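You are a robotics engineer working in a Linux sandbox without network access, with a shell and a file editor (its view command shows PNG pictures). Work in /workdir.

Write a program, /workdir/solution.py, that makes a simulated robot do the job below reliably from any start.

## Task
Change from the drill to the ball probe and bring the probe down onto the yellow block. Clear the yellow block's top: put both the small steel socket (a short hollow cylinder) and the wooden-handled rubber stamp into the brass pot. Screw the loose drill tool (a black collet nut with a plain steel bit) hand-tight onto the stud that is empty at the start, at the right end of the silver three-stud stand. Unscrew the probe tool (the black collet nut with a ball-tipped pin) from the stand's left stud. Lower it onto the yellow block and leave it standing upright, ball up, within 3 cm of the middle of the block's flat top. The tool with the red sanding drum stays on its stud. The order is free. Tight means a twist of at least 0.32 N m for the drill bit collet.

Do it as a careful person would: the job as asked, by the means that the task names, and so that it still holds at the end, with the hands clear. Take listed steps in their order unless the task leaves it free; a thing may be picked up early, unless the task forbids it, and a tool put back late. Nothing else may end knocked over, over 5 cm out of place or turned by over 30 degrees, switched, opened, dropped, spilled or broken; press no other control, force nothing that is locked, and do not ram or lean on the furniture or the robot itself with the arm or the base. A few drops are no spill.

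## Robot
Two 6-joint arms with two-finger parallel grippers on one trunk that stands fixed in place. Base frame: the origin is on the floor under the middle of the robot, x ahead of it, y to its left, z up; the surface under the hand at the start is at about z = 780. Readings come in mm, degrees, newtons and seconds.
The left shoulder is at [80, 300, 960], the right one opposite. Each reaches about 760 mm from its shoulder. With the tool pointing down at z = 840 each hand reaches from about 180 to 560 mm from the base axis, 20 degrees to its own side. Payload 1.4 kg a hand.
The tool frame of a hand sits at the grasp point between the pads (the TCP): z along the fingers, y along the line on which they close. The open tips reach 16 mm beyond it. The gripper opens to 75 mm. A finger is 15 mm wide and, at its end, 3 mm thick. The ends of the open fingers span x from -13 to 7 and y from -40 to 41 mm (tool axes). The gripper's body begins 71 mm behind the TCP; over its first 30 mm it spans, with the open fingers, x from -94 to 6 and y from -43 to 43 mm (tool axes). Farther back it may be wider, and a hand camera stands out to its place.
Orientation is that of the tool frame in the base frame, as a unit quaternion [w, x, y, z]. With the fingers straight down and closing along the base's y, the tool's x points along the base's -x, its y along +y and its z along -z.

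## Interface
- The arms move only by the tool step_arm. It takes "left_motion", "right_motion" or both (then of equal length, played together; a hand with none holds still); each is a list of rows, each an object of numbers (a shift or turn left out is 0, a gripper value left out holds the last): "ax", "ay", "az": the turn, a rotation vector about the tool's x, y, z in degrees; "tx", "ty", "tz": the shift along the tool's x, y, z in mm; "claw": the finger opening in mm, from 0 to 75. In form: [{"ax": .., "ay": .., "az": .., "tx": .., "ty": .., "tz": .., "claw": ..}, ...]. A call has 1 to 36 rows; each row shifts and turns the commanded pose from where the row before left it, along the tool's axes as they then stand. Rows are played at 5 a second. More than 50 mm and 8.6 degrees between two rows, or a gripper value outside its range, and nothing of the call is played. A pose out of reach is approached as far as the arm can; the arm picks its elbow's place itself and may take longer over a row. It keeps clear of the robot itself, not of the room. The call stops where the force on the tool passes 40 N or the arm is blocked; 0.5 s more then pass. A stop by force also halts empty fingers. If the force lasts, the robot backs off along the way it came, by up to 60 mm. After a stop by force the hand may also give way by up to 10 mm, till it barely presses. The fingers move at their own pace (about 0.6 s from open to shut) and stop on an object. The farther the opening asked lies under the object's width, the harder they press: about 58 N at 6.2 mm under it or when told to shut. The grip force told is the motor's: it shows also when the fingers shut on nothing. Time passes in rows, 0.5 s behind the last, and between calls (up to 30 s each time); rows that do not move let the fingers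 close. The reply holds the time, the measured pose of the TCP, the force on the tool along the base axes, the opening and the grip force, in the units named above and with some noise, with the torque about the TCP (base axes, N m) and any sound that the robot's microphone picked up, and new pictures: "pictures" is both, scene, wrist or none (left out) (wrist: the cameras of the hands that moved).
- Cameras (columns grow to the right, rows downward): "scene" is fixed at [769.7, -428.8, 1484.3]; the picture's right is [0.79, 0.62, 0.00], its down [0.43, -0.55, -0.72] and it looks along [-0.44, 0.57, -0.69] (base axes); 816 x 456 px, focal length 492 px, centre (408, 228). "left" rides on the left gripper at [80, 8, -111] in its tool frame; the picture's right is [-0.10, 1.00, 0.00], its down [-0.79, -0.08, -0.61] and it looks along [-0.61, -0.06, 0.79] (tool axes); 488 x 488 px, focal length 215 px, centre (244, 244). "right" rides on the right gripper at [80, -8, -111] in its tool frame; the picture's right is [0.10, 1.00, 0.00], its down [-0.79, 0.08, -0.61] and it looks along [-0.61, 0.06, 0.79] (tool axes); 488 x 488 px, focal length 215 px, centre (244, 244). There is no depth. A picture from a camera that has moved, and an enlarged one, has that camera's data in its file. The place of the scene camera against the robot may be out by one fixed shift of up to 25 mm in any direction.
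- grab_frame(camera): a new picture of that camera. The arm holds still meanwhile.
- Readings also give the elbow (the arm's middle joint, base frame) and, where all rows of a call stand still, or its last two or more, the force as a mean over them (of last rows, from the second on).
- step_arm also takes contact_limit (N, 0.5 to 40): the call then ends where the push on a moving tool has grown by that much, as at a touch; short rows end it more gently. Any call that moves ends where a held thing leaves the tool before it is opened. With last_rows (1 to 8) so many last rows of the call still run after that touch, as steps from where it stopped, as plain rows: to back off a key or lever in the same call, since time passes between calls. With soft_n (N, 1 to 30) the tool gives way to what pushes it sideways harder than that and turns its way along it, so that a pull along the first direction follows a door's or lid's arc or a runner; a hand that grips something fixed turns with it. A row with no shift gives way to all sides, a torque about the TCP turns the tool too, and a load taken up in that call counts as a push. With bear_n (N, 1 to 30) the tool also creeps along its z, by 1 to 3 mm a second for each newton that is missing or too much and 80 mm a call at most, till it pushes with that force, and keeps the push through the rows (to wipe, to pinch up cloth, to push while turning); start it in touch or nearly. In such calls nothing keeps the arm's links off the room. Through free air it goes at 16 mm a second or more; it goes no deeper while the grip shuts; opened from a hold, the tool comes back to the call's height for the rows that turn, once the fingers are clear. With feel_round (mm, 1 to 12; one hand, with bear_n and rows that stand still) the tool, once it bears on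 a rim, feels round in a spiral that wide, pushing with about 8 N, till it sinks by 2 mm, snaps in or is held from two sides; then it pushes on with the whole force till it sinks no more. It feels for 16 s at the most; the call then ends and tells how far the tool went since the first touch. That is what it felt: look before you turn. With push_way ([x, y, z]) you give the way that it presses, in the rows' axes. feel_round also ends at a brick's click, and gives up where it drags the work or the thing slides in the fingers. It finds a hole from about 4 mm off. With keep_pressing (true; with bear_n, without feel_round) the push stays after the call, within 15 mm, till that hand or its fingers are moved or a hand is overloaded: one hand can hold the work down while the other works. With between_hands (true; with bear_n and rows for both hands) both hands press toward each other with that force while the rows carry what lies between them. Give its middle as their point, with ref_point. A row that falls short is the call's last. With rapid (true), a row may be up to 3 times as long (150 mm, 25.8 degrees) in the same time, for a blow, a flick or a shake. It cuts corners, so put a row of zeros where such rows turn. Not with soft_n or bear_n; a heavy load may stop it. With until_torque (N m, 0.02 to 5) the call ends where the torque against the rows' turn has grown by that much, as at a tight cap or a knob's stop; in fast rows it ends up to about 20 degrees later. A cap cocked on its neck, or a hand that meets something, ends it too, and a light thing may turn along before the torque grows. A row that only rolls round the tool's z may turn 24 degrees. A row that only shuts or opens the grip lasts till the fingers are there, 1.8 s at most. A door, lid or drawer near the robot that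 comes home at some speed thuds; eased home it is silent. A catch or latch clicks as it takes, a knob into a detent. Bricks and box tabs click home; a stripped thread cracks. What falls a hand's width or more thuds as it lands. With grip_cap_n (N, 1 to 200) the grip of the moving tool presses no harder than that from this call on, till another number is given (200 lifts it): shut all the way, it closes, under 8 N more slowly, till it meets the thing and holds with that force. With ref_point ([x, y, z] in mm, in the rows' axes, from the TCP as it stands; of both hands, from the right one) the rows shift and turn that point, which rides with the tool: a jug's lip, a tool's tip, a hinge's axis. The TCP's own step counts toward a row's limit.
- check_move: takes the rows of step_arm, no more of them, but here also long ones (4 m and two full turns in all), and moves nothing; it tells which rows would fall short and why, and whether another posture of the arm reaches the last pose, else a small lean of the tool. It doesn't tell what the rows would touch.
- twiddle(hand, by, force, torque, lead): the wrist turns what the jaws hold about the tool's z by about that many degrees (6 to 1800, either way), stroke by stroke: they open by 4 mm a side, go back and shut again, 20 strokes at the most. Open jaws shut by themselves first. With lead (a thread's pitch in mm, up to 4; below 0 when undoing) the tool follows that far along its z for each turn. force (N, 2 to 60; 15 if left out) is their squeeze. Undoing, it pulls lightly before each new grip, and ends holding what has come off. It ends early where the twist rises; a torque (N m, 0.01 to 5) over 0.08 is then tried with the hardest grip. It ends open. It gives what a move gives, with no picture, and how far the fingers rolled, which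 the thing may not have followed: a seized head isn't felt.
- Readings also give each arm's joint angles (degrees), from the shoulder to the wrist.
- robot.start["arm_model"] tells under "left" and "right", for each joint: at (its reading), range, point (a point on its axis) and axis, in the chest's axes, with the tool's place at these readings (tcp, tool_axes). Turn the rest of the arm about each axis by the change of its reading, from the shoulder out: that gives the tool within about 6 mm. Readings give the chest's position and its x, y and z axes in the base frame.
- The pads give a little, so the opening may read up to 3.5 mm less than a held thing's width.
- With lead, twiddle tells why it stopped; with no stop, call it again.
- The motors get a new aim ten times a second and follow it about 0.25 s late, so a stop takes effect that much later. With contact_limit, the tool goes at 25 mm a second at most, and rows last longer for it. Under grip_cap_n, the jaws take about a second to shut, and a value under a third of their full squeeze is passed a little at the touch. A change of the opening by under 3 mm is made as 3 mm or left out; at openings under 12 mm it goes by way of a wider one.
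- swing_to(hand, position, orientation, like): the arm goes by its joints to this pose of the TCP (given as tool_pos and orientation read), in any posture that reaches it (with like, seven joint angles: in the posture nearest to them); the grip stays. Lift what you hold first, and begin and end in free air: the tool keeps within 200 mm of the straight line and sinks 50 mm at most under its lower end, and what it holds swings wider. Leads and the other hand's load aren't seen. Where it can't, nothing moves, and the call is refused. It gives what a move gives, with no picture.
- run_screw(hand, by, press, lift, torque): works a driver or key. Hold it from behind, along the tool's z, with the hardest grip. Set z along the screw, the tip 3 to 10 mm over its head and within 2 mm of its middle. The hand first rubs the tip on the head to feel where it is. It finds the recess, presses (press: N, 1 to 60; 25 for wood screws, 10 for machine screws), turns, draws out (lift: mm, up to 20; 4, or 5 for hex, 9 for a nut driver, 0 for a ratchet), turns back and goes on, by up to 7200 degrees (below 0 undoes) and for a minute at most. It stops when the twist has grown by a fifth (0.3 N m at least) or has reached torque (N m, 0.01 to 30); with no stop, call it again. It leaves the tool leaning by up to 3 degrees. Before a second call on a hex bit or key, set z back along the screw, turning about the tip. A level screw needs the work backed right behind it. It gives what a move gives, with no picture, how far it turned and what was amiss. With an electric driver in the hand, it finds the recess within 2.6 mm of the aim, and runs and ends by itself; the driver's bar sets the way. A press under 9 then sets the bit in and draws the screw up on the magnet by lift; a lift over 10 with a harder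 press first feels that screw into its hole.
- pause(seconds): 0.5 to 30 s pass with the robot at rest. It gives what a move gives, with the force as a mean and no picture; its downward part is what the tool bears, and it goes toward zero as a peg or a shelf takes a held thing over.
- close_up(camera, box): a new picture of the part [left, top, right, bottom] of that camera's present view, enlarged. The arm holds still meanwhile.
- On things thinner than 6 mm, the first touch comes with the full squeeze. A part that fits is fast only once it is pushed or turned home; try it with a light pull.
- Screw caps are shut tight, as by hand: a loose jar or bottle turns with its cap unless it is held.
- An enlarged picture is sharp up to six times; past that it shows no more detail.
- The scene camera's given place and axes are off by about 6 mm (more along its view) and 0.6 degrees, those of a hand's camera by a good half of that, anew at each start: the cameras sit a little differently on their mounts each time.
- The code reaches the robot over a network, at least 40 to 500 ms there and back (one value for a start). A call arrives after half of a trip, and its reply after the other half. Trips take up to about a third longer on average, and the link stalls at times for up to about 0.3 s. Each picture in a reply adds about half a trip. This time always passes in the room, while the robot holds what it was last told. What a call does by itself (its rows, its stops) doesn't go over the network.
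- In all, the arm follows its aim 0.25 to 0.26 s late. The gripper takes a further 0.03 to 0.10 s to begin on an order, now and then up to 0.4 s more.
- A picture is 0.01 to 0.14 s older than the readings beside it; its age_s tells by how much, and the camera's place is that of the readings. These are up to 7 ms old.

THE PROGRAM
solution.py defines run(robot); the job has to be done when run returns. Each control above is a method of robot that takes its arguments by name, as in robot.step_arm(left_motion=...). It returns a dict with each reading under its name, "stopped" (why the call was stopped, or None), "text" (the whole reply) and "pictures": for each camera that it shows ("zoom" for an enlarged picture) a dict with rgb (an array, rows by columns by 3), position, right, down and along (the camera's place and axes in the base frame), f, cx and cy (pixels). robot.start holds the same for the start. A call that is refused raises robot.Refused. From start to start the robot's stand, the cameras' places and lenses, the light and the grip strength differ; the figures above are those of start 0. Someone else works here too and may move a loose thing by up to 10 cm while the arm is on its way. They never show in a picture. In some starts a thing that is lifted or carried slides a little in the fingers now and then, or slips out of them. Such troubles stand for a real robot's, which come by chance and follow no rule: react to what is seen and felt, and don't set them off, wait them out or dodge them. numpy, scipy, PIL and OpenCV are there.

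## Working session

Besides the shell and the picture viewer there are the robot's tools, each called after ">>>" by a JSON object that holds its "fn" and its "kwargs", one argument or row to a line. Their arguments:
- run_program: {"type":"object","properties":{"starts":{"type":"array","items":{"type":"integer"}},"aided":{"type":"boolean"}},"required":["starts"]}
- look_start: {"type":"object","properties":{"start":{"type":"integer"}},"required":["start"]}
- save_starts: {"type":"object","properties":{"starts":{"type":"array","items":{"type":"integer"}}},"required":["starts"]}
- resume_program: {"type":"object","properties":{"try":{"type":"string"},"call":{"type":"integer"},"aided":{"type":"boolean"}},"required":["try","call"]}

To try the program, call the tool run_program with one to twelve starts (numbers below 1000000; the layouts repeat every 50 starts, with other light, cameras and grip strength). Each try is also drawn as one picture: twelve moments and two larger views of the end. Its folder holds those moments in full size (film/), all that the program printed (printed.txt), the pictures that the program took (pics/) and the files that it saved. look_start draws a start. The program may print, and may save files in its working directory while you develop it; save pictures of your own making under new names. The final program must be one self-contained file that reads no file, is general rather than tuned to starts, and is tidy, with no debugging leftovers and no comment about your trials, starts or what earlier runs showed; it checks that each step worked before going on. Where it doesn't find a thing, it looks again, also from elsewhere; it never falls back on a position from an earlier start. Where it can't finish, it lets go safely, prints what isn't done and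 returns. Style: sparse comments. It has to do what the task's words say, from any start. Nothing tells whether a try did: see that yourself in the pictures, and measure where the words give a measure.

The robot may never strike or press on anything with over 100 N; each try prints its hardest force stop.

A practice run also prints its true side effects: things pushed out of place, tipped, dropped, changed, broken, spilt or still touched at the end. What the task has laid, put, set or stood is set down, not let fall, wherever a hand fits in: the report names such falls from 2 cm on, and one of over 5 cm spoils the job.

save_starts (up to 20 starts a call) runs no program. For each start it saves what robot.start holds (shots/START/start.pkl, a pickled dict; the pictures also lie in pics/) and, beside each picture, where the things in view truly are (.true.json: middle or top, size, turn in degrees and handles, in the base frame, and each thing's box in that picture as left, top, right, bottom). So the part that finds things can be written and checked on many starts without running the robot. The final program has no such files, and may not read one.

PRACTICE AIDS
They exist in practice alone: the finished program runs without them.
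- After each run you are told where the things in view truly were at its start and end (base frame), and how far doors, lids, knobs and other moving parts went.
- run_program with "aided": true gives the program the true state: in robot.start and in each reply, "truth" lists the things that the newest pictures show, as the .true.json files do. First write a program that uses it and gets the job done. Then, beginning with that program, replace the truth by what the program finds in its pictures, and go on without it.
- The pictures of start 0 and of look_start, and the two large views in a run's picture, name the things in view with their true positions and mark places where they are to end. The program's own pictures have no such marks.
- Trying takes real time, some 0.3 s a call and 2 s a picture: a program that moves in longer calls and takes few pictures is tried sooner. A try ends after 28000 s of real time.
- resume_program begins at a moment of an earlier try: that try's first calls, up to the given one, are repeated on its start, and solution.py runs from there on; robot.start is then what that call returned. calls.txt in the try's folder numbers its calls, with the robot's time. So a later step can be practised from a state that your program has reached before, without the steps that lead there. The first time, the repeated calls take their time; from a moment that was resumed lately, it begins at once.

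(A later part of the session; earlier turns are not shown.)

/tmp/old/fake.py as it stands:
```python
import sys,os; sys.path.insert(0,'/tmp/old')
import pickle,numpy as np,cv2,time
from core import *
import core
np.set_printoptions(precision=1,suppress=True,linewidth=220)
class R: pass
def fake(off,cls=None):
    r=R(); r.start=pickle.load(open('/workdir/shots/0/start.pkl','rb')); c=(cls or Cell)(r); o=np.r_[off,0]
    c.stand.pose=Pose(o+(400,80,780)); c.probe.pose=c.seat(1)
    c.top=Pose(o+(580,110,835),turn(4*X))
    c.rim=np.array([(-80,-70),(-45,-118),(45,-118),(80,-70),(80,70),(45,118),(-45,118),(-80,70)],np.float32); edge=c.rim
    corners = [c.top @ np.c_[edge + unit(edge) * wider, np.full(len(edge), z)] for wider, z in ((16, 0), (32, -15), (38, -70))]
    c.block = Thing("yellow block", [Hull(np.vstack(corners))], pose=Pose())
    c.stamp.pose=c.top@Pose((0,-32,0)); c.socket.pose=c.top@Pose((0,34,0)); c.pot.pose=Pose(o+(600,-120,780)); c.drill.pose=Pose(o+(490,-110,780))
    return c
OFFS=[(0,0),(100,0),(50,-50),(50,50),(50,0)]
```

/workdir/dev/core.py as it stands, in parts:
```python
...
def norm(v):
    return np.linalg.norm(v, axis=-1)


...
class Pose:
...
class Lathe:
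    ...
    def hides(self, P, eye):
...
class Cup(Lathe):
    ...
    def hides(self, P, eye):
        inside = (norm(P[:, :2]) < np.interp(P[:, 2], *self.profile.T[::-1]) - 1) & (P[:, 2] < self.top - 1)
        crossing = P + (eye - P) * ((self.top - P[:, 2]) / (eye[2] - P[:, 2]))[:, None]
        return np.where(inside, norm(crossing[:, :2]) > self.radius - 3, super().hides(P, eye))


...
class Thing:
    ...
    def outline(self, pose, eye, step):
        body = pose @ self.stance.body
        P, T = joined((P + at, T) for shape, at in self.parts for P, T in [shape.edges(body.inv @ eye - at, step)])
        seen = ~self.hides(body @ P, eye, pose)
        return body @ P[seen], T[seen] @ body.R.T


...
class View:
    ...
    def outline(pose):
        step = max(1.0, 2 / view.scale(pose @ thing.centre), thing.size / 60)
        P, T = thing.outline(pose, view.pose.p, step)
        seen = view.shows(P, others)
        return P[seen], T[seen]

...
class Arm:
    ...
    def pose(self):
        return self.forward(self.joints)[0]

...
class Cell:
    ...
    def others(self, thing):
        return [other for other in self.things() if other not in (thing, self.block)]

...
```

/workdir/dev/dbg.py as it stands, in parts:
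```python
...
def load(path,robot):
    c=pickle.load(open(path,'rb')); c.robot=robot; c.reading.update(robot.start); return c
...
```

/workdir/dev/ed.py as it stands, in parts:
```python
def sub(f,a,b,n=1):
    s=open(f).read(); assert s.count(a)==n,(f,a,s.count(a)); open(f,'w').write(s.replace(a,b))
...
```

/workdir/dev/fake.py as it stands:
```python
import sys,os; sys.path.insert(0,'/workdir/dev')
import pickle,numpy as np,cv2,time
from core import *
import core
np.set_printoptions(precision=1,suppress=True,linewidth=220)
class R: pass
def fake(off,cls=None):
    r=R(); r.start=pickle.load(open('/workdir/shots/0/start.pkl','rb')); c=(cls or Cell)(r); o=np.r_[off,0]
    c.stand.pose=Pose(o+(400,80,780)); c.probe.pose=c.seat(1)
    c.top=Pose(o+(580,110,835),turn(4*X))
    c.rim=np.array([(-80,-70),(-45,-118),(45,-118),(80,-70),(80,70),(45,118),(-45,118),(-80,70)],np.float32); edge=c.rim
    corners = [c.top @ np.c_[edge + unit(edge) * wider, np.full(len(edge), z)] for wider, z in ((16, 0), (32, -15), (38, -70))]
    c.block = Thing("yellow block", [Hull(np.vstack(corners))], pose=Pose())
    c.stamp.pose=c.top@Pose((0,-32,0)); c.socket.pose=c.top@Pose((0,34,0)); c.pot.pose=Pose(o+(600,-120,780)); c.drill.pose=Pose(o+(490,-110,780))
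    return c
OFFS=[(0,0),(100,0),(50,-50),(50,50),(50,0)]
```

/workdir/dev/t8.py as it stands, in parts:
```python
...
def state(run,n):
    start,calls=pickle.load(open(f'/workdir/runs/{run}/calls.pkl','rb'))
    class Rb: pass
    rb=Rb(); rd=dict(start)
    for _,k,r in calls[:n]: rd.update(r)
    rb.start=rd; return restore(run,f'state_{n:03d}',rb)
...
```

View /workdir/pics/v.jpg

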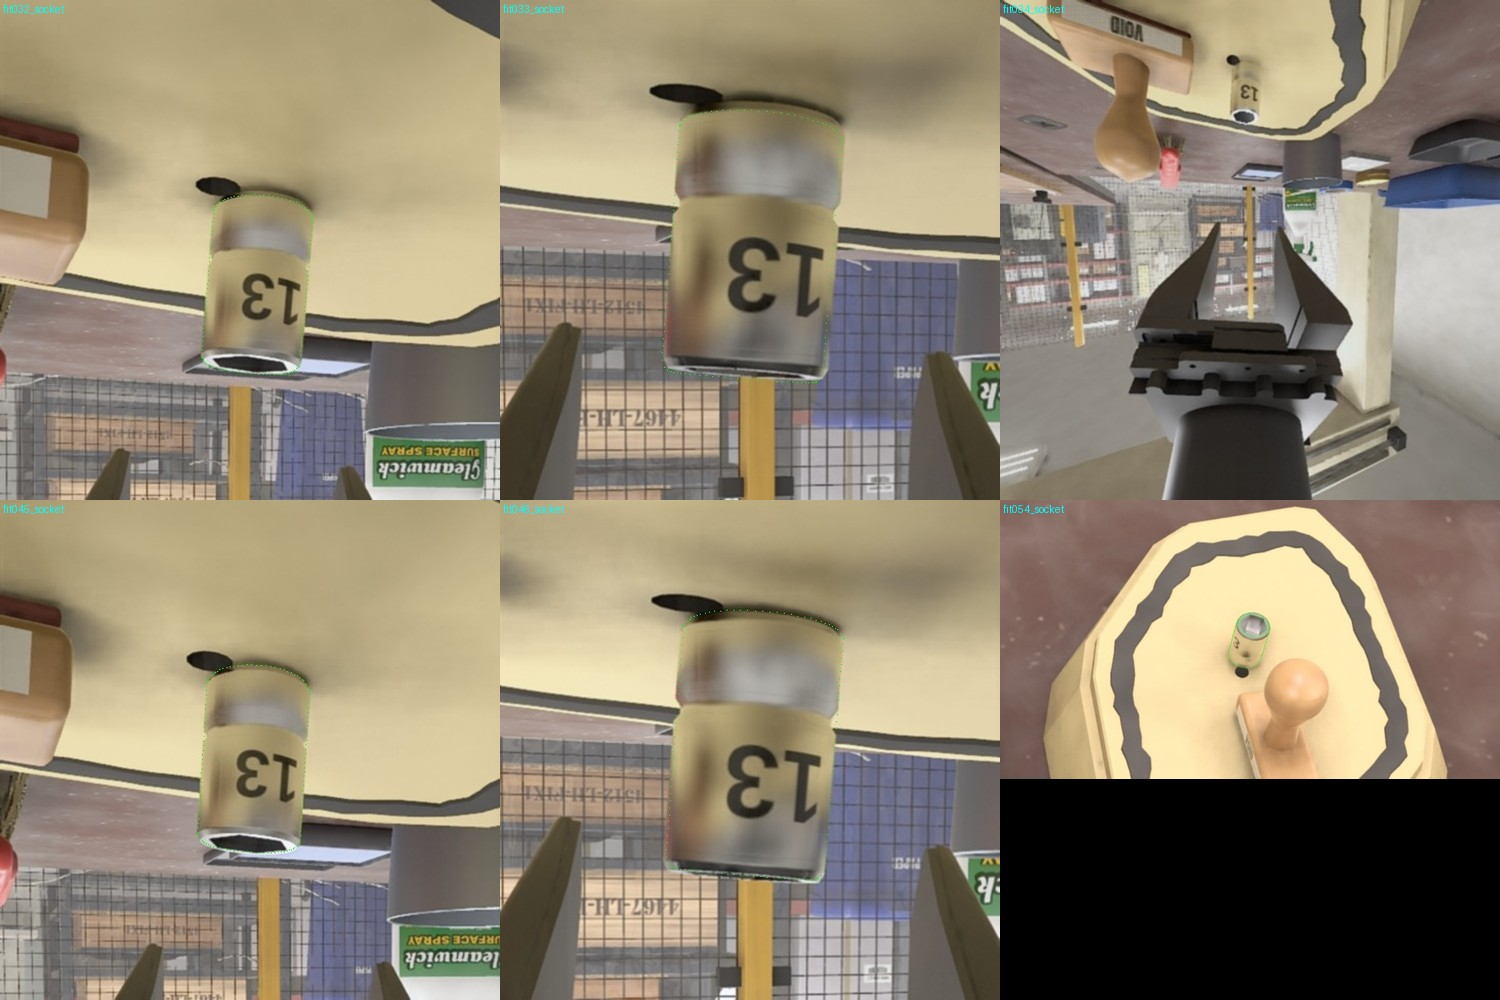

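```bash
cd /workdir; cat src/a_geom.py
```

```text
"""Clears the yellow block into the brass pot, mounts the drill tool and stands the probe tool on the block.

Lengths are in mm and angles in degrees. Things are found by fitting their outlines to the pictures;
the stand serves as the target on which both arms are calibrated.
"""
import itertools
from contextlib import suppress
from typing import NamedTuple

import cv2
import numpy as np
from scipy.optimize import least_squares, minimize
from scipy.spatial import ConvexHull, cKDTree
from scipy.spatial.transform import Rotation

TABLE = 780.0
STRAIGHT_ELBOW = 14.0
X, Y, Z = np.eye(3)


class Trouble(Exception):
    pass


class Moved(Trouble):
    pass


# ---------------------------------------------------------------- geometry

def norm(v):
    return np.linalg.norm(v, axis=-1)


def unit(v):
    return v / np.maximum(norm(v), 1e-9)[..., None]


def turn(vector):
    return Rotation.from_rotvec(np.array(vector, float), degrees=True).as_matrix()


def turn_of(R):
    return Rotation.from_matrix(R).as_rotvec(degrees=True)


def angle(a, b):
    return np.degrees(np.arctan2(norm(np.cross(a, b)), a @ b))


def swing(a, b):
    return turn(unit(np.cross(a, b)) * angle(a, b))


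def wrap(degrees, period=360):
    return (degrees + period / 2) % period - period / 2


def bearing(v):
    return np.degrees(np.arctan2(v[1], v[0]))


def square(axes):
    u, _, vt = np.linalg.svd(np.array(axes, float).T)
    return u @ vt


def aimed(heading, tilt):
    """Hand orientation: fingers down, then tilted forward along the heading."""
    return turn(Z * heading) @ turn(-Y * tilt) @ np.diag([-1.0, 1, -1])


def grid(centre, reach, step):
    k = np.arange(-(reach // step), reach // step + 1) * step
    cells = np.array(list(itertools.product(k, k)), float)
    return cells[norm(cells) <= reach] + np.asarray(centre)[:2]


class Pose:
    def __init__(self, p=(0, 0, 0), R=np.eye(3)):
        self.p, self.R = np.array(p, float), R

    def __matmul__(self, other):
        if isinstance(other, Pose):
            return Pose(self.p + self.R @ other.p, self.R @ other.R)
        return np.asarray(other, float) @ self.R.T + self.p

    def __add__(self, shift):
        return Pose(self.p + shift, self.R)

    @property
    def inv(self):
        return Pose(-self.p @ self.R, self.R.T)

    @property
    def axis(self):
        return self.R[:, 2]

    def moved(self, twist):
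        return Pose(self.p + twist[:3], turn(twist[3:]) @ self.R)

    def twist_to(self, other):
        return np.r_[other.p - self.p, turn_of(other.R @ self.R.T)]

    def turned_about(self, point, vector):
        R = turn(vector)
        return Pose(point + R @ (self.p - point), R @ self.R)


def along(a, b, step):
    n = max(1, round(norm(b - a) / step))
    return a + np.outer((np.arange(n) + 0.5) / n, b - a), np.tile(unit(b - a), (n, 1))


def joined(pieces):
    return [np.concatenate(column) for column in zip(*pieces)]


class Lathe:
    """Solid of revolution from (radius, height) pairs; rings are further circles that show as edges."""

    def __init__(self, profile, rings=()):
        self.profile, self.rings = np.array(profile, float), rings
        self.radius, self.top = self.profile.max(0)
        self.bottom = self.profile[0, 1]

    @staticmethod
    def circle(r, z, step):
        a = np.linspace(0, 2 * np.pi, max(10, int(6.3 * r / step)), endpoint=False)
        return np.c_[r * np.cos(a), r * np.sin(a), 0 * a + z], np.c_[-np.sin(a), np.cos(a), 0 * a]

    def edges(self, eye, step):
        pieces = [self.circle(r, z, step) for r, z in self.rings if eye[2] - z > 0.25 * norm(eye)]
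        away, azimuth = max(norm(eye[:2]), 1e-6), np.arctan2(eye[1], eye[0])
        rim = np.vstack([(0, self.bottom), self.profile, (0, self.top)])
        for before, (r, z), after in zip(rim, rim[1:], rim[2:]):
            (r0, z0), (r1, z1) = (r, z) - before, after - (r, z)
            if r > 0.5:
                P, T = self.circle(r, z, step)
                out, up = P[:, :2] @ eye[:2] / r - r, eye[2] - z
                seen = (z0 * out > r0 * up) ^ (z1 * out > r1 * up)
                pieces.append((P[seen], T[seen]))
            if z1 > 0 and abs(cos := (r + r1 * (eye[2] - z) / z1) / away) < 1:
                for a in azimuth + np.arccos(cos) * np.array([1, -1]):
                    radial = np.array([np.cos(a), np.sin(a), 0])
                    pieces.append(along(r * radial + z * Z, (r + r1) * radial + (z + z1) * Z, step))
        return joined(pieces)

    def hides(self, P, eye):
        way = unit(eye - P)
        middle = (self.top + self.bottom) / 2 * Z - P
        size = np.hypot(self.radius, (self.top - self.bottom) / 2)
        near = norm(np.cross(middle, way)) < size
        start = np.maximum((middle * way).sum(1) - size, 0.6)[near]
        ray = P[near, None] + way[near, None] * (start[:, None] + 2 * size * np.linspace(0, 1, 40) ** 1.5)[..., None]
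        heights = self.profile[:, 1] + 1e-6 * np.arange(len(self.profile))
        hidden = np.zeros(len(P), bool)
        hidden[near] = (norm(ray[..., :2]) < np.interp(ray[..., 2], heights, self.profile[:, 0], 0, 0) - 0.02).any(1)
        return hidden

    def distance(self, P):
        rz = np.c_[norm(P[:, :2]), P[:, 2]]
        rim = np.vstack([(0, self.bottom), self.profile, (0, self.top)])
        side, offset = np.diff(rim, axis=0), rz[:, None] - rim[:-1]
        t = np.clip((offset * side).sum(2) / np.maximum((side ** 2).sum(1), 1e-9), 0, 1)
        gap = norm(offset - t[..., None] * side).min(1)
        return np.where(rz[:, 0] < np.interp(rz[:, 1], *self.profile.T[::-1], 0, 0), -gap, gap)

    def skin(self, step):
        rim = np.vstack([(0, self.bottom), self.profile])
        rings = np.vstack([self.profile] + [along(a, b, step)[0] for a, b in zip(rim, rim[1:])])
        return np.vstack([self.circle(r, z, step)[0] for r, z in rings])


class Cup(Lathe):
    """Open vessel; distances are to its wall."""

    def distance(self, P):
        wall = np.interp(P[:, 2], *self.profile.T[::-1]) - 1
        return np.hypot(norm(P[:, :2]) - wall, np.maximum(P[:, 2] - self.top, 0)) - 1

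    def hides(self, P, eye):
        inside = (norm(P[:, :2]) < np.interp(P[:, 2], *self.profile.T[::-1]) - 1) & (P[:, 2] < self.top - 1)
        crossing = P + (eye - P) * ((self.top - P[:, 2]) / (eye[2] - P[:, 2]))[:, None]
        return np.where(inside, norm(crossing[:, :2]) > self.radius - 3, super().hides(P, eye))


class Hull:
    """Convex solid."""

    def __init__(self, corners):
        self.corners = np.array(corners, float)
        hull = ConvexHull(self.corners)
        self.planes, self.faces = hull.equations, hull.simplices
        self.seams = [(*np.delete(hull.simplices[i], k), i, j)
                      for i, others in enumerate(hull.neighbors) for k, j in enumerate(others) if j > i]

    def edges(self, eye, step):
        facing = self.planes @ np.r_[eye, 1] > 0
        ends = [self.corners[[a, b]] for a, b, i, j in self.seams if facing[i] != facing[j]]
        return joined(along(a, b, step) for a, b in ends if norm(b - a) > 4)

    def hides(self, P, eye):
        height = P @ self.planes[:, :3].T + self.planes[:, 3] + 0.05
        rate = (eye - P) @ self.planes[:, :3].T
        t = -height / np.where(abs(rate) < 1e-9, 1e-9, rate)
        return np.where(rate < 0, t, 0).max(1).clip(0) < np.where(rate >= 0, t, 1).min(1).clip(max=1)

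    def distance(self, P):
        return (P @ self.planes[:, :3].T + self.planes[:, 3]).max(1)

    def skin(self, step):
        points = []
        for a, b, c in self.corners[self.faces]:
            n = int(max(norm(b - a), norm(c - a), norm(c - b)) / step) + 1
            points += [a + (i * (b - a) + j * (c - a)) / n for i in range(n + 1) for j in range(n + 1 - i)]
        points = np.vstack([self.corners, points])
        return points[np.unique((points / step).round(), axis=0, return_index=True)[1]]


def box(low, high, chamfer=0.0):
    middle, half = np.add(high, low) / 2, np.subtract(high, low) / 2
    return Hull([middle + sign * (half - chamfer * (1 - keep))
                 for sign in np.array(list(itertools.product((-1, 1), repeat=3))) for keep in np.eye(3)])


class Hold(NamedTuple):
    """A grip: its height over the thing's footprint, its width, the hand headings that suit if not all do, the point of
    the pads that it uses, the room that the hand should keep, its place along the footprint's x and its width's leeway."""
    height: float = 0.0
    width: float = 0.0
    ways: tuple = ()
    pad: tuple = (-1, 0, 10)
    margin: float = 10.0
    ahead: float = 0.0
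    leeway: float = 4.0


class Stance(NamedTuple):
    """A way to rest: points that show the thing's colour, its holds, the turns that look different, and its own frame."""
    spots: np.ndarray = np.zeros((0, 3))
    holds: tuple = (Hold(),)
    yaws: tuple = (0,)
    body: Pose = Pose()


class Thing:
    """Rigid set of shapes. Its pose is that of its footprint; lean is the angle from which it rights itself."""

    def __init__(self, name, parts, colours=(), upright=Stance(), lean=10, pose=None):
        self.name, self.pose, self.lost = name, pose, False
        self.colours, self.stances, self.lean = colours, [upright], lean
        self.parts = [part if isinstance(part, tuple) else (part, np.zeros(3)) for part in parts]
        self.points = np.vstack([shape.skin(7) + at for shape, at in self.parts])
        self.rest(upright)

    def may_lie(self, dip, at, *holds, roll=0):
        """Adds a stance on the side, tip toward x and dipping that much; the first hold is across the axis at that height."""
        R = turn((90 + dip) * Y) @ turn(roll * Z)
        body = Pose((-at * R[0, 2], 0, -(self.points @ R[2]).min()), R)
        height = (body @ (at * Z))[2]
        spots = np.array([(x, y, 1.4 * height) for x in (-6, -2, 2, 6) for y in (-2, 2)])
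        across = self.hold._replace(height=max(height, 10.5), ways=(180,) if roll else (0, 180))
        self.stances.append(Stance(spots, (across, *holds), range(0, 360, 15), body))

    def rest(self, stance):
        self.stance, self.skin, self.hold = stance, stance.body @ self.points, stance.holds[0]
        self.centre = (self.skin.min(0) + self.skin.max(0)) / 2
        self.size = norm(self.skin - self.centre).max()

    @property
    def standing(self):
        return self.stance is self.stances[0]

    @property
    def width(self):
        return self.hold.width

    @property
    def headroom(self):
        """How far the hand has to rise from its grasp to be clear above the thing."""
        return self.skin[:, 2].max() - self.hold.height + 30

    def hides(self, P, eye, pose=None):
        back = ((pose or self.pose) @ self.stance.body).inv
        return np.any([shape.hides(back @ P - at, back @ eye - at) for shape, at in self.parts], axis=0)

    def distance(self, P):
        local = (self.pose @ self.stance.body).inv @ P[norm(P - self.pose @ self.centre) < self.size + 45]
        return min(shape.distance(local - at).min() for shape, at in self.parts) if len(local) else 45.0

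    def outline(self, pose, eye, step):
        body = pose @ self.stance.body
        P, T = joined((P + at, T) for shape, at in self.parts for P, T in [shape.edges(body.inv @ eye - at, step)])
        seen = ~self.hides(body @ P, eye, pose)
        return body @ P[seen], T[seen] @ body.R.T


# ---------------------------------------------------------------- shapes of the parts and of the hand

NUT = [(18.1, 0), (20.8, 2), (20.8, 15.8), (16.9, 22)]
DRILL = Lathe(NUT + [(3, 22), (3, 72), (0, 74)])
PROBE = Lathe(NUT + [(13, 22), (13, 42), (11, 44), (2, 44), (2, 66), (4.8, 70), (3.5, 72.5), (0, 74.5)])
DRUM = Lathe(NUT + [(3, 22), (3, 45), (11, 45), (11, 73), (10, 74)])
STUD = Lathe([(14.75, 16), (14.75, 42)])
PLATE = box((-35, -135, 0), (35, 135, 16), 1.9)
STUD_PITCH, NUT_SEAT = 85.0, 36.0
THREAD, PITCH = 5.5, 1.5
POT = Cup([(36.1, 0), (41.8, 80)], rings=[(41.8, 80), (40, 80)])
POT_FLOOR, STAMP_SEAT = 5.0, 20.0
SOCKET = Lathe([(8.7, 0), (9.2, 0.6), (9.2, 27.3), (8.6, 28)], rings=[(8.6, 28), (6.9, 28)])
STAMP = [box((-13.5, -29, 0), (13.5, 29, 3.5), 0.3), box((-15.6, -30.8, 3), (15.6, 30.8, 17), 1.5),
         Lathe([(8.7, 17), (7.2, 36.6), (12.4, 49.7), (15.5, 58), (15.8, 66.3), (14.3, 70.8), (8.6, 75), (0.6, 78.7)])]

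# Finger in the tool frame, y from its pad: the edges that the hand camera sees, and cuts (z, back x, thickness).
FINGER_EDGE = np.array([(7, 21.8, -48), (6.6, 16.9, -35.2), (5.9, 7.4, -10.3), (5.9, 2.7, 15.5), (5.5, 1.6, 16.9),
                        (4.5, 0.4, 17.2), (-5, 0.2, 17.2), (-12.5, 0, 7.4), (-25.1, 0.6, -5.2), (-46.1, 2, -29.3)])
FINGER_CUTS = [(17, -5.5, 2.5), (-10, -30, 7.5), (-35, -54, 17), (-50, -90, 23), (-71, -94, 27)]
FINGER = [[Hull([(x, side * y, z) for z, back, thick in cuts for x, y in ((6, 0), (6, thick), (back, 0), (back, thick / 2))])
           for cuts in zip(FINGER_CUTS, FINGER_CUTS[1:])] for side in (1, -1)]
PALM = [box((-94, -43, -101), (7, 43, -61)), box((-76, -32, -190), (-12, 32, -101))]
CAMERA = [box((-12, -14, -124), (72, 14, -110)),
          Hull([(x, y, z) for x, z in ((87, -101), (102, -121), (84, -137), (68, -116)) for y in (-22, 22)])]


def hand_parts(opening):
    fingers = [(piece, side * opening / 2 * Y) for side, pieces in zip((1, -1), FINGER) for piece in pieces]
    return fingers + [(piece, np.zeros(3)) for piece in PALM]
```

```bash
cd /workdir; cat dev/t8.py; ls runs/042_start120/state*; sed -n 1,60p runs/042_start120/log.txt | grep -E "detect" | cut -c1-150
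```

```text
import os,sys; os.chdir('/tmp'); sys.path.insert(0,'/workdir/dev')
from dbg import *
import core
def state(run,n):
    start,calls=pickle.load(open(f'/workdir/runs/{run}/calls.pkl','rb'))
    class Rb: pass
    rb=Rb(); rd=dict(start)
    for _,k,r in calls[:n]: rd.update(r)
    rb.start=rd; return restore(run,f'state_{n:03d}',rb)
if __name__=='__main__':
  for run,n in (('032_start85',227),('032_start79',204),('032_start70',199),('032_start73',188),('032_start78',205)):
    import glob
    for f in sorted(glob.glob(f'/workdir/runs/{run}/state_*.pkl')):
        d=pickle.load(open(f,'rb'))
        if d['arms'][1][4]=='stamp': break
    n=int(f[-7:-4]); c=state(run,n); a=c.right
    print(run,n,'pot',c.pot.pose.p,'grip',a.grip.p,'tilt %.0f'%angle(a.grip.inv.axis,-Z))
    natural=a.heading_to(c.pot.pose.p); place=c.pot.pose+STAMP_SEAT*Z; P=a.body(c.stamp.width+10); fing=P[:,2]>-55
    for lean in 0,4,8:
        pose=a.upright(place,natural); pose=pose.turned_about(place.p,-lean*pose.R@Y)
        print('   lean',lean,'reach',a.solve(pose,19) is not None,a.solve(pose+75*Z,19) is not None,'fingers-pot %.1f'%c.pot.distance(pose@P[fing]),'body-pot %.1f'%c.pot.distance(pose@P[~fing]))
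runs/042_start120/state_021.pkl
runs/042_start120/state_116.pkl
runs/042_start120/state_125.pkl
runs/042_start120/state_136.pkl
runs/042_start120/state_143.pkl
runs/042_start120/state_150.pkl
runs/042_start120/state_157.pkl
runs/042_start120/state_163.pkl
runs/042_start120/state_171.pkl
runs/042_start120/state_178.pkl
runs/042_start120/state_184.pkl
runs/042_start120/state_196.pkl
runs/042_start120/state_202.pkl
runs/042_start120/state_211.pkl
runs/042_start120/state_220.pkl
runs/042_start120/state_228.pkl
runs/042_start120/state_234.pkl
runs/042_start120/state_240.pkl
runs/042_start120/state_248.pkl
runs/042_start120/state_256.pkl
runs/042_start120/state_262.pkl
runs/042_start120/state_293.pkl
runs/042_start120/state_296.pkl
runs/042_start120/state_301.pkl
runs/042_start120/state_444.pkl
runs/042_start120/state_456.pkl
runs/042_start120/state_462.pkl
runs/042_start120/state_466.pkl
runs/042_start120/state_480.pkl
runs/042_start120/state_493.pkl
runs/042_start120/state_496.pkl
runs/042_start120/state_521.pkl
runs/042_start120/state_524.pkl
runs/042_start120/state_525.pkl
   detect[1] stand [405.4  67.8 778.4] [-1.6 -2.   1.9] share 0.89 2.4s
   detect[2] stand [392.5  80.5 780.3] [-0.7  0.3  1.8] share 0.93 0.8s
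   detect[3] stand [393.3  82.9 778.3] [-0.  -0.   0.3] share 0.92 0.7s
   detect[4] stand [399.2 100.7 785.8] [ 3.4 -0.3 -0.6] share 0.89 0.7s
   detect[5] stand [394.1  79.7 781.4] [ 0.4 -0.2 -0.1] share 0.92 1.0s
   detect[6] stand [397.2  83.5 774.1] [ 1.8 -1.6 -0.1] share 0.78 0.7s
   detect[7] stand [402.4  90.2 772.3] [ 1.5 -0.6  0.5] share 0.87 0.7s
   detect[8] stamp [659.4  42.4 779.8] [-0.  -0.2 71.9] share 0.28 0.6s
   detect[9] stamp [577.2  78.7 829. ] [  -1.6    7.7 -179.6] share 0.87 0.9s
   detect[10] stamp [678.2 137.2 779.9] [  0.  -0. 120.] share 0.12 0.5s
   detect[11] stamp [576.5  80.7 830.1] [ 4.6 -0.   0.1] share 0.87 1.0s
   detect[12] socket share 0.00 0.3s
   detect[13] socket [573.5 144.8 835. ] [ 4.6  0.3 -0. ] share 0.65 0.5s
   detect[14] socket [714.2  98.7 780. ] [ 0. -0. -0.] share 0.50 0.4s
   detect[15] socket [575.2 144.8 835.3] [4.6 0.1 0. ] share 0.80 0.5s
   detect[16] brass pot [ 593.  -121.9  776.6] [-0.4  0.2 -0. ] share 0.81 0.8s
   detect[17] brass pot share 0.00 0.0s
   detect[18] drill tool [ 481.3 -109.3  779.1] [0.2 0.1 0. ] share 0.87 0.6s
   detect[19] drill tool [668.9 151.6 835.5] [4.5 0.1 0. ] share 0.26 0.4s
   detect[20] drill tool [390.7   1.2 821.5] [ 0.  -0.  -0.1] share 0.17 0.2s
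   detect[21] drill tool share 0.00 0.5s
   detect[22] drill tool [634.3 241.1 842.3] [ 4.6  0.2 -0. ] share 0.26 0.4s
   detect[23] drill tool share 0.00 0.0s
   detect[24] drill tool [ 477.3 -111.7  780.3] [-0.2  0.3 -0. ] share 0.91 0.4s
   detect[25] drill tool [ 477.7 -110.8  781. ] [-0.2  0.2 -0. ] share 0.93 0.4s
```

```bash
cd /workdir/dev; cat > t13.py <<'E'
from t8 import *
run='042_start120'
c=state(run,116)
start,calls=pickle.load(open(f'/workdir/runs/{run}/calls.pkl','rb'))
for _,k,r in calls[116:124]: c.reading.update(r)
a=c.right; eye=(a.pose@a.mount).p; print('eye',eye)
s=Pose((573.8,145.4,842.5),c.socket.pose.R)
P=c.socket.outline(s,eye,1)[0]
for t in c.others(c.socket): print(t.name,t.pose.p,t.hides(P,eye).mean())
E
python t13.py; cat ed.py; cat build.sh
```

```text
eye [430.   93.2 873.8]
stand [388.5  79.  782.3] 1.0
probe tool [391.2 163.6 816. ] 0.0
drill tool [386.8  -5.  817.4] 0.0
brass pot [ 593.  -121.9  776.6] 0.0
stamp [576.5  80.7 830.1] 0.0
def sub(f,a,b,n=1):
    s=open(f).read(); assert s.count(a)==n,(f,a,s.count(a)); open(f,'w').write(s.replace(a,b))
def between(f,a,b,new):
    s=open(f).read(); i=s.index(a); j=s.index(b,i); open(f,'w').write(s[:i]+new+s[j:])
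G,V,A,C,J=('/workdir/src/'+n for n in('a_geom.py','b_vision.py','c_arm.py','d_cell.py','e_job.py'))
#!/bin/bash
cat /workdir/src/[a-z]_*.py > /workdir/dev/core.py
```

```bash
cd /workdir; grep -n -E "^X!" runs/042_start211/log.txt | head -3; awk '/X> put_in_pot socket/{f=1} f' runs/042_start211/log.txt | grep -vE "^#[0-9]+ t=" | head -150 | cut -c1-170
```

```text
187:X! pick: the socket was not where it had been
188:X! carry: the socket was not where it had been
189:X! pass_over: the socket was not where it had been
X> put_in_pot socket
X> search brass pot
X> search socket
X> pass_over socket
X> carry socket
X> pick socket
#135 close_up {'camera': 'left', 'box': [162, 94, 294, 226]}
   detect[32] socket [683.6 154.1 835.1] [ 4.1 -0.5  0. ] share 0.25 0.6s
X! pick: the socket was not where it had been
X! carry: the socket was not where it had been
X! pass_over: the socket was not where it had been
X! put_in_pot: the socket was not where it had been
X> back_off
X> put_in_pot socket
X> search brass pot
X> search socket
#137 close_up {'camera': 'left', 'box': [35, 0, 408, 373]}
   detect[33] socket share 0.00 0.2s
   detect[34] socket [744.9 119.7 831.9] [ 4.1  0.2 -0. ] share 0.65 0.5s
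   detect[35] socket lying share 0.00 0.2s
   detect[36] socket lying [760.8 109.4 830.7] [  3.1  -3.  -30.6] share 0.65 1.2s
#138 close_up {'camera': 'left', 'box': [194, 130, 275, 212]}
#140 close_up {'camera': 'left', 'box': [194, 130, 275, 212]}
   detect[37] socket [727.9 129.4 839.3] [ 4.3 -0.4  0. ] share 0.87 0.3s
#141 close_up {'camera': 'left', 'box': [193, 132, 274, 214]}
   detect[38] socket lying [758.4 110.8 830.5] [  3.5  -1.6 -32.3] share 0.65 0.3s
#142 close_up {'camera': 'left', 'box': [214, 131, 295, 212]}
   detect[39] socket lying [772.7 132.9 832.4] [   3.3    5.7 -115.6] share 0.33 0.3s
#144 close_up {'camera': 'scene', 'box': [438, 131, 574, 207]}
   detect[40] socket [728.9 132.2 839.8] [ 4.6 -0.8  0. ] share 0.83 0.3s
#145 close_up {'camera': 'scene', 'box': [448, 134, 584, 210]}
   detect[41] socket lying [751.1 119.6 837.5] [  3.4  -1.4 -48.3] share 0.21 0.3s
X> pass_over socket
X> carry socket
X> carry stamp
X> pick stamp
#147 close_up {'camera': 'left', 'box': [111, 34, 345, 269]}
   detect[42] stamp [678.1  80.8 835.1] [ 4.2 -0.6  0.5] share 0.85 0.9s
#151 close_up {'camera': 'left', 'box': [143, 85, 326, 268]}
   detect[43] stamp [678.5  82.6 835.5] [ 4.3 -0.4  0.7] share 0.94 0.6s
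#156 close_up {'camera': 'left', 'box': [144, 105, 337, 298]}
   fit[44] stamp [44.9 -0.7 43.8] [ -11.2 -125.1    8.9] moved [-1.6 -0.9  2.8  5.5 -0.6  6.7] share 0.28
   detect[45] stamp [33.   0.4 63.9] [ -22.7 -150.     6.8] share 0.50 0.3s
   detect[46] stamp [47.7 -2.2 50.4] [ -23.9 -138.1    7.2] share 0.57 0.3s
   detect[47] stamp [52.4 -4.7 46.3] [ -25.5 -123.1    7.3] share 0.86 0.3s
   detect[48] stamp [52.4 -4.6 46.9] [ -25.7 -123.     7.8] share 0.84 0.3s
   detect[49] stamp [51.6 -3.4 52.6] [ -24.  -122.5    9.6] share 0.73 0.3s
   detect[50] stamp [59.8 -0.3 30. ] [ -21.1 -107.3   16.2] share 0.46 0.3s
   detect[51] stamp [60.7  0.1 28.1] [ -19.6 -101.4   17.8] share 0.50 0.3s
X> set_down
#158 close_up {'camera': 'left', 'box': [140, 93, 333, 286]}
   fit[52] stamp [52.8 -5.1 45.1] [ -25.3 -121.8    6.6] moved [ 0.3 -0.4 -1.2  0.6  1.2 -0.4] share 0.95
X< feel [15.2 12.8]
X> release 16 46.7
#170 close_up {'camera': 'left', 'box': [134, 59, 324, 248]}
   detect[53] stamp [637.  152.9 839.3] [ 4.7  0.1 -5.8] share 0.89 0.6s
X> pass_over socket
X> carry socket
X> carry socket
X> carry socket
X! put_in_pot: the socket is out of reach
X> back_off
X> put_in_pot socket
X> search brass pot
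X> search socket
X> pass_over socket
X> carry socket
X> carry socket
X> carry socket
X! put_in_pot: the socket is out of reach
X> back_off
X> let_go
X> put_in_pot socket
X> search brass pot
X> search socket
X> pass_over socket
X> carry socket
X> carry socket
X> carry socket
X! put_in_pot: the socket is out of reach
X> back_off
X> let_go
X> put_in_pot socket
X> search brass pot
X> search socket
X> pass_over socket
X> carry socket
X> carry socket
X> carry socket
X! put_in_pot: the socket is out of reach
X> back_off
X> let_go
X> put_in_pot socket
X> search brass pot
X> search socket
X> pass_over socket
X> carry socket
X> carry socket
X> carry socket
X! put_in_pot: the socket is out of reach
X> back_off
X> let_go
X> let_go
X> put_in_pot stamp
X> search brass pot
X> search stamp
X> pass_over stamp
X> carry stamp
X> pick stamp
#177 close_up {'camera': 'left', 'box': [109, 13, 344, 248]}
   detect[54] stamp [636.6 152.9 837.7] [ 4.1 -0.4 -6.2] share 0.86 0.7s
#181 close_up {'camera': 'left', 'box': [150, 93, 328, 270]}
   detect[55] stamp [636.7 153.  838.2] [ 4.1 -0.5 -6.7] share 0.87 0.5s
#186 close_up {'camera': 'left', 'box': [148, 113, 336, 301]}
   fit[56] stamp [39.8  0.7 44.3] [ -22.6 -128.1   11.5] moved [ 0.1 -0.3 -0.7 -0.7  0.7 -0.1] share 0.88
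X> set_down
#188 close_up {'camera': 'left', 'box': [147, 113, 335, 302]}
#190 close_up {'camera': 'left', 'box': [147, 113, 335, 302]}
   fit[57] stamp [40.4  0.4 43.4] [ -22.6 -126.1   11.1] moved [ 0.6 -0.3 -0.8  0.4  1.8 -0.5] share 0.92
X< feel [12. 16.]
X> release 16 46.7
#202 close_up {'camera': 'left', 'box': [144, 68, 329, 253]}
   detect[58] stamp [638.6  29.7 830. ] [  4.5   1.2 -28.8] share 0.92 0.6s
X> pick stamp
#205 close_up {'camera': 'right', 'box': [117, 0, 385, 268]}
   detect[59] stamp [640.1  42.1 830.4] [  4.2   1.1 -29.4] share 0.88 0.9s
#208 close_up {'camera': 'right', 'box': [145, 81, 341, 277]}
   detect[60] stamp [640.1  41.8 831.1] [  4.4   0.9 -29.7] share 0.91 0.6s
#214 close_up {'camera': 'right', 'box': [136, 106, 347, 317]}
   fit[61] stamp [42.2 -0.3 37.3] [  62.6 -112.7  -32.8] moved [-0.7  0.   1.3 -0.7 -0.5 -1. ] share 0.95
X> stamp_release
X< stamp_release [-6.5 -0.5 75.9] tilt 55 low 14 0.1s
#216 close_up {'camera': 'right', 'box': [137, 107, 347, 316]}
   fit[62] stamp [42.4 -1.7 38.2] [  61.7 -114.5  -32.9] moved [ 0.2 -1.4  0.9 -0.1 -1.  -1.4] share 0.93
#217 close_up {'camera': 'right', 'box': [117, 0, 396, 279]}
   detect[63] brass pot [ 698.2 -115.2  782.9] [-0.3  0.1  0. ] share 0.89 0.5s
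X> stamp_release
X< stamp_release [-5.3 -1.  76.8] tilt 53 low 19 0.1s
#220 close_up {'camera': 'right', 'box': [139, 0, 354, 215]}
   detect[64] brass pot [ 697.6 -111.9  782.3] [-0.1 -0.   0. ] share 0.99 0.4s
X> stamp_release
X< stamp_release [-5.3 -1.2 76.8] tilt 53 low 19 0.1s
X< feel [20.1 11.9]
X> release 10 110
#235 close_up {'camera': 'right', 'box': [124, 0, 374, 250]}
   detect[65] brass pot [ 701.3 -110.9  781.4] [-0.2 -0.1  0. ] share 0.96 0.3s
X> search brass pot
X> search stamp
#236 grab_frame {'camera': 'right'}
   detect[66] stamp share 0.00 1.1s
```

```bash
cd /workdir/dev; python - <<'E'
from ed import *
sub(G,"""        ray = P[near, None] + way[near, None] * (start[:, None] + 2 * size * np.linspace(0, 1, 40) ** 1.5)[..., None]
""","""        steps = np.minimum(start[:, None] + 2 * size * np.linspace(0, 1, 40) ** 1.5, norm(eye - P)[near, None])
        ray = P[near, None] + way[near, None] * steps[..., None]
""")
E
./build.sh; python t13.py; cd ..; awk '/X> put_in_pot socket/{n++} n>=7' runs/042_start211/log.txt | grep -vE "^#[0-9]+ t=" | head -80 | cut -c1-170; ls runs/042_start211/film
```

```text
eye [430.   93.2 873.8]
stand [388.5  79.  782.3] 0.0
probe tool [391.2 163.6 816. ] 0.0
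drill tool [386.8  -5.  817.4] 0.0
brass pot [ 593.  -121.9  776.6] 0.0
stamp [576.5  80.7 830.1] 0.0
X> put_in_pot socket
X> search brass pot
X> search socket
X> pass_over socket
X> carry socket
X> carry socket
X> pick socket
#397 close_up {'camera': 'left', 'box': [168, 105, 301, 238]}
#399 close_up {'camera': 'left', 'box': [168, 105, 301, 238]}
   detect[84] socket [729.6 126.1 837.5] [ 4.8 -0.3  0. ] share 0.77 0.5s
#403 close_up {'camera': 'left', 'box': [197, 146, 278, 228]}
   detect[85] socket [727.8 129.3 838. ] [ 4.6 -0.1 -0. ] share 0.94 0.3s
#410 close_up {'camera': 'left', 'box': [202, 184, 289, 270]}
   fit[86] socket [ 9.3  0.2 21.1] [ -39.  -114.9   23. ] moved [ 0.8 -1.9 -0.4  0.   0.  -0.1] share 0.89
X> set_down
#412 close_up {'camera': 'left', 'box': [199, 183, 286, 270]}
   fit[87] socket [ 9.2  0.2 21. ] [ -39.2 -115.1   22.7] moved [-0.1 -0.  -0.   0.1 -0.2 -0.2] share 0.89
X< feel [11.7 12.3]
X> release 16 35.5
#425 close_up {'camera': 'left', 'box': [196, 166, 283, 253]}
   detect[88] socket [698.2 165.3 841.2] [ 4.4 -1.2 26.1] share 0.85 0.2s
X> pass_over socket
X> carry socket
X> pick socket
#427 close_up {'camera': 'left', 'box': [165, 95, 298, 228]}
   detect[89] socket [697.6 165.6 840.6] [ 4.2 -1.5 26.1] share 0.86 0.4s
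#430 close_up {'camera': 'left', 'box': [198, 160, 279, 241]}
   detect[90] socket [697.9 167.4 840.6] [ 4.1 -1.5 26.1] share 0.93 0.2s
#435 close_up {'camera': 'left', 'box': [199, 177, 289, 267]}
   fit[91] socket [12.1 -0.  21.8] [ -42.7 -124.4   20.2] moved [-0.5 -1.3  1.  -0.2  0.4  0.2] share 0.95
X> set_down
#437 close_up {'camera': 'left', 'box': [197, 178, 286, 267]}
   fit[92] socket [11.9 -0.1 22.2] [ -43.  -124.9   19.8] moved [-0.2 -0.1  0.4  0.1 -0.6 -0.1] share 0.94
X< feel [18.4 13.6]
X> release 16 41.0
#450 close_up {'camera': 'left', 'box': [198, 147, 286, 235]}
   detect[93] socket [623.3  32.4 832.5] [  4.2   0.2 -11.4] share 0.96 0.2s
X> pick socket
#453 close_up {'camera': 'right', 'box': [171, 98, 314, 241]}
   detect[94] socket [624.1  41.4 832.3] [  4.5   0.3 -11.4] share 0.91 0.4s
X~ expect 15.9 of 22.0 settle pick
#459 close_up {'camera': 'right', 'box': [199, 166, 281, 248]}
   detect[95] socket [624.7  41.  833.9] [  4.5   0.2 -11.4] share 0.91 0.3s
#466 close_up {'camera': 'right', 'box': [193, 180, 290, 277]}
   fit[96] socket [11.3  0.1 19. ] [  49.1 -128.1  -20.1] moved [ 1.2 -0.6 -0.8  0.  -1.1 -0. ] share 0.82
X> socket_release
X< socket_release [ 15.7   4.5 125.5] tilt 62 low 101 28.4s
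#468 close_up {'camera': 'right', 'box': [192, 179, 290, 277]}
#470 close_up {'camera': 'right', 'box': [192, 179, 290, 277]}
   fit[97] socket [11.4  0.2 20.1] [  47.9 -123.8  -20.8] moved [ 0.1  0.1  1.1 -0.5  4.3  0.5] share 0.83
#471 close_up {'camera': 'right', 'box': [68, 0, 447, 379]}
   detect[98] brass pot [ 703.3 -112.3  781. ] [-0.  -0.8  0. ] share 0.91 0.3s
X> socket_release
X< socket_release [ 14.    4.1 125.5] tilt 62 low 101 30.6s
#474 close_up {'camera': 'right', 'box': [115, 0, 398, 283]}
   detect[99] brass pot [ 703.3 -113.5  781.5] [-0.  -0.4  0. ] share 0.91 0.3s
X> socket_release
X< socket_release [ 14.5   1.1 122.5] tilt 62 low 99 31.5s
X> release 5 110
#480 close_up {'camera': 'right', 'box': [118, 0, 441, 323]}
   detect[100] brass pot [ 701.5 -111.8  782.9] [ 0.  -0.9  0. ] share 0.29 0.1s
X> search brass pot
#482 close_up {'camera': 'scene', 'box': [390, 161, 752, 363]}
   detect[101] brass pot [ 703.4 -116.4  779.2] [-0.7 -0.6  0. ] share 0.83 0.5s
#483 close_up {'camera': 'scene', 'box': [502, 220, 644, 300]}
   detect[102] brass pot [ 697.7 -119.3  788. ] [-0.4 -1.1 -0. ] share 1.00 0.5s
#484 close_up {'camera': 'scene', 'box': [500, 227, 644, 307]}
   detect[103] brass pot [ 697.7 -119.3  788. ] [-0.4 -1.1 -0. ] share 0.99 0.6s
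X> search socket
#485 close_up {'camera': 'scene', 'box': [497, 218, 649, 302]}
   detect[104] brass pot [ 697.9 -119.3  787.9] [-0.4 -1.1 -0. ] share 0.99 0.6s
X> let_go
X> put_in_pot stamp
X> search brass pot
X> search stamp
X> let_go
X> move_probe
X> search probe tool
X> let_go
00_0s.png
01_29s.png
02_71s.png
03_102s.png
04_144s.png
05_192s.png
06_273s.png
07_340s.png
08_471s.png
09_580s.png
10_775s.png
11_853s.png
```

View /workdir/runs/042_start211/film.png

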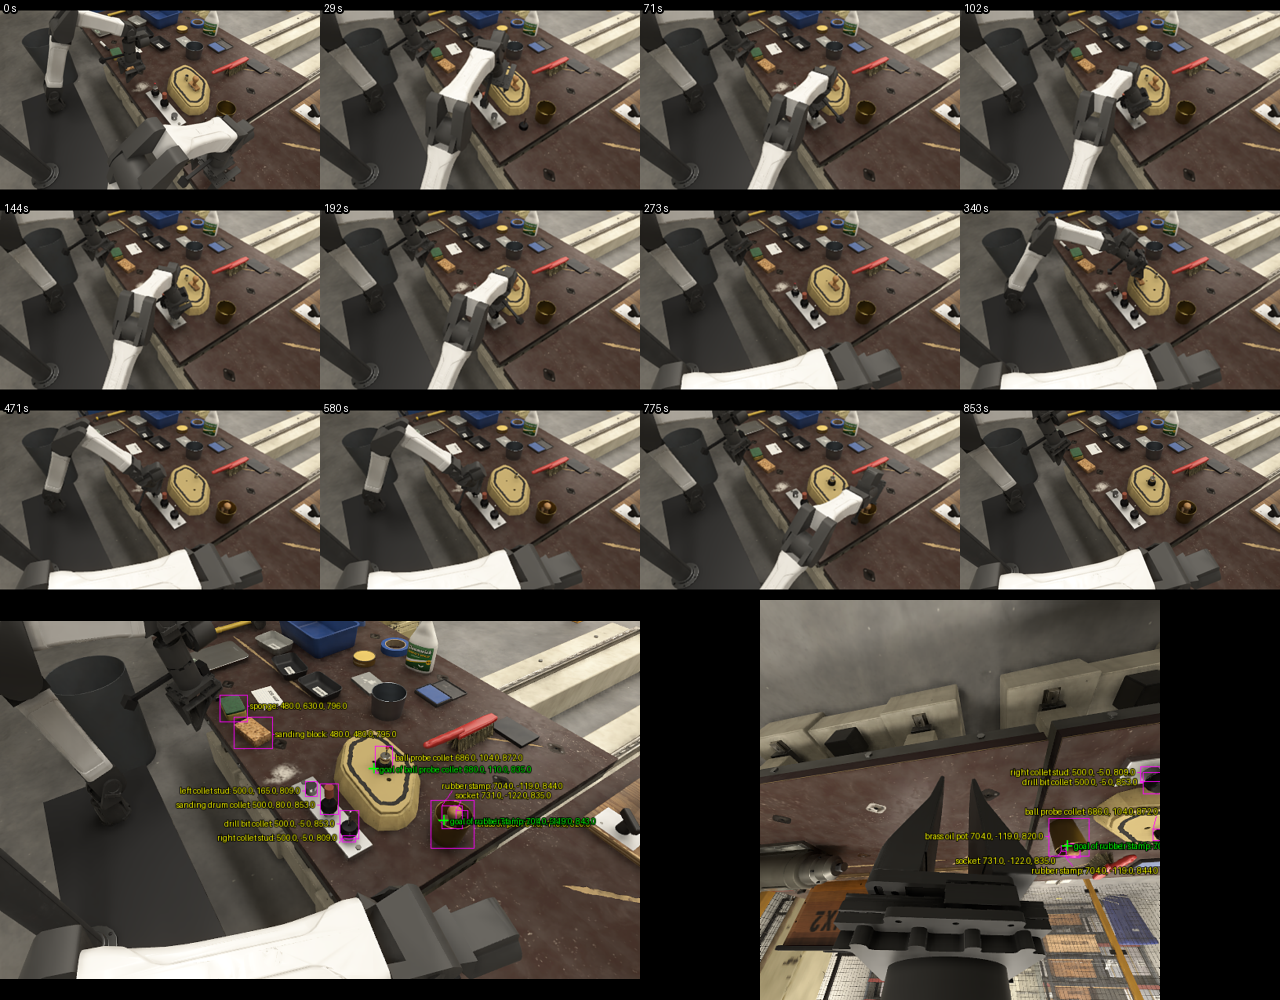

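```bash
cd /workdir; for f in runs/03[3-9]_*/log.txt runs/04*/log.txt; do awk -v F=$f '/^X> put_in_pot/{cur=$3} /^X> move_probe|^X> mount_drill/{cur=""} /^X> carry stamp/{if(cur=="socket")n++} /out of reach/{o++} END{if(n||o)print F,n,o}' $f; done; ls -d runs/03[3-9]_* runs/04* | wc -l; cat dev/cover5.py | head -70
```

```text
runs/033_start111/log.txt 1 40
runs/033_start116/log.txt  1
runs/033_start80/log.txt  1
runs/033_start83/log.txt  1
runs/033_start87/log.txt  10
runs/033_start88/log.txt  1
runs/033_start89/log.txt 1 10
runs/038_start102/log.txt  1
runs/038_start108/log.txt  1
runs/039_start131/log.txt  1
runs/039_start151/log.txt  4
runs/041_start110/log.txt  1
runs/042_start117/log.txt  1
runs/042_start211/log.txt 1 5
65
from plan import *
off=OFFS[int(sys.argv[1])]; print(off)
for x in (100,70,35,0,-50,-90):
    row=''
    for y in (100,70,35,0,-35,-70,-100):
        c=fake(off,Job); j3=virtual(c,False); c.drill.pose=c.seat(-1); c.pot.pose=c.pot.pose+(x,y,0); arm=c.right
        if np.hypot(x,y)>101 or c.block.distance(c.pot.pose@c.pot.skin)<3 or not c.is_free(c.pot,c.pot.pose): row+=' '*24; continue
        for thing in c.socket,c.stamp:
            try:
                c.fetch(thing, c.tilts_for_pot(thing)); c.reading['right_grip_width']=thing.width-1.5
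                r=(c.stamp_release if thing is c.stamp else c.socket_release)(arm)
                row+=' %3s %2.0f/%2.0f'%(c.trace,angle(r.axis,-Z),(r@arm.grip@thing.skin)[:,2].min()-785)+('/%2.0f|'%angle((r@arm.grip).axis,Z) if thing is c.stamp else '')
            except Trouble as e: row+=' %9s'%('X'+str(e)[4:9])+'   |'*(thing is c.stamp)
            arm.held=c.left.held=None; thing.pose=None; c.trace=''
    print('%4d'%x,row,flush=True)
```

```bash
cd /workdir/dev; cat plan.py cover6.py
```

```text
from fake import *
def virtual(c,talk=True):
    j3=lambda a,p:int(a.solve(p,3)[2])
    def pick(arm,thing,g):
        if not g: raise Trouble('reach')
        thing.hold=g.hold; arm.held,arm.grip=thing,g.pose.inv@thing.pose
        if talk: print('  pick',thing.name,arm.side,'tilt',g.tilt,'J3',j3(arm,g.pose),g.hold[:2])
        c.trace+=arm.side[0]
    def sd(arm,place,asides=AROUND):
        t=arm.held; pose=c.stand_for(arm,t,arm.grip,place,asides)
        if not pose: raise Trouble('set')
        q=pose@arm.grip; t.pose=Pose(place.p,swing(q.axis,place.axis)@q.R); arm.held=None
        if talk: print('  set',place.p,'lean %.0f tilt %.0f head %.0f'%(angle(q.axis,place.axis),angle(pose.axis,-Z),wrap(bearing(pose.R@Y)-90)),arm.solve(pose,3))
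    c.pick,c.set_down,c.trace=pick,sd,''
    return j3
if __name__=='__main__':
  for off in OFFS:
    c=fake(off,Job); print(off); L,Rr=c.left,c.right; j3=virtual(c)
    c.fetch(c.drill,SLANTS)
    h=c.sweep(Rr,c.drill,c.seat(-1)); print('  sweep',int(h[-1]-h[0])); Rr.held=None; c.drill.pose=c.seat(-1)
    for thing in c.socket,c.stamp:
        arm,pot=Rr,c.pot; t=time.time()
        c.fetch(thing, c.tilts_for_pot(thing)); c.reading['right_grip_width']=thing.width-1.5
        r=(c.stamp_release if thing is c.stamp else c.socket_release)(arm)
        print('  release tilt %.0f low %.0f lean %.0f'%(angle(r.axis,-Z),(r@arm.grip@thing.skin)[:,2].min()-787,angle((r@arm.grip).axis,Z)),'J3',j3(arm,r),'%.1fs'%(time.time()-t)); arm.held=None; thing.pose=None
    g=c.grasp_for(L,c.probe,c.top,SLANTS,[NUT_HOLD]); L.grip=holding(Pose(),NUT_HOLD,0,g.tilt).inv; h=c.sweep(L,c.probe,c.seat(1)); print('  probe tilt',g[3],'J3',j3(L,g[1]),'sweep',int(h[-1]-h[0]))
    L.held=c.probe; c.carry(L,c.probe,[c.top])
from plan import *
off=OFFS[int(sys.argv[1])]; lying=int(sys.argv[2]); print(off,'lying'*lying)
for x in (72,56,32,0,-32,-60):
    row=''
    for y in (90,60,34,10,-15,-45):
      row+=' |'
      for yaw in ((-45,0,45,90) if lying else (0,)):
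        c=fake(off,Job); virtual(c,False); c.drill.pose=c.seat(-1); s=c.socket; s.rest(s.stances[lying]); s.pose=c.top@Pose((x,y,0),turn(yaw*Z))
        if c.inside_ring(s.pose.p)<5 or norm(np.array([x,y-34]))>105 or not c.is_free(s,s.pose,8): row+='     '; continue
        try: c.fetch(s,c.tilts_for_pot(s)); row+='%5s'%c.trace
        except Trouble: row+='%5s'%(c.trace+'X')
    print('%4d'%x,row,flush=True)
```

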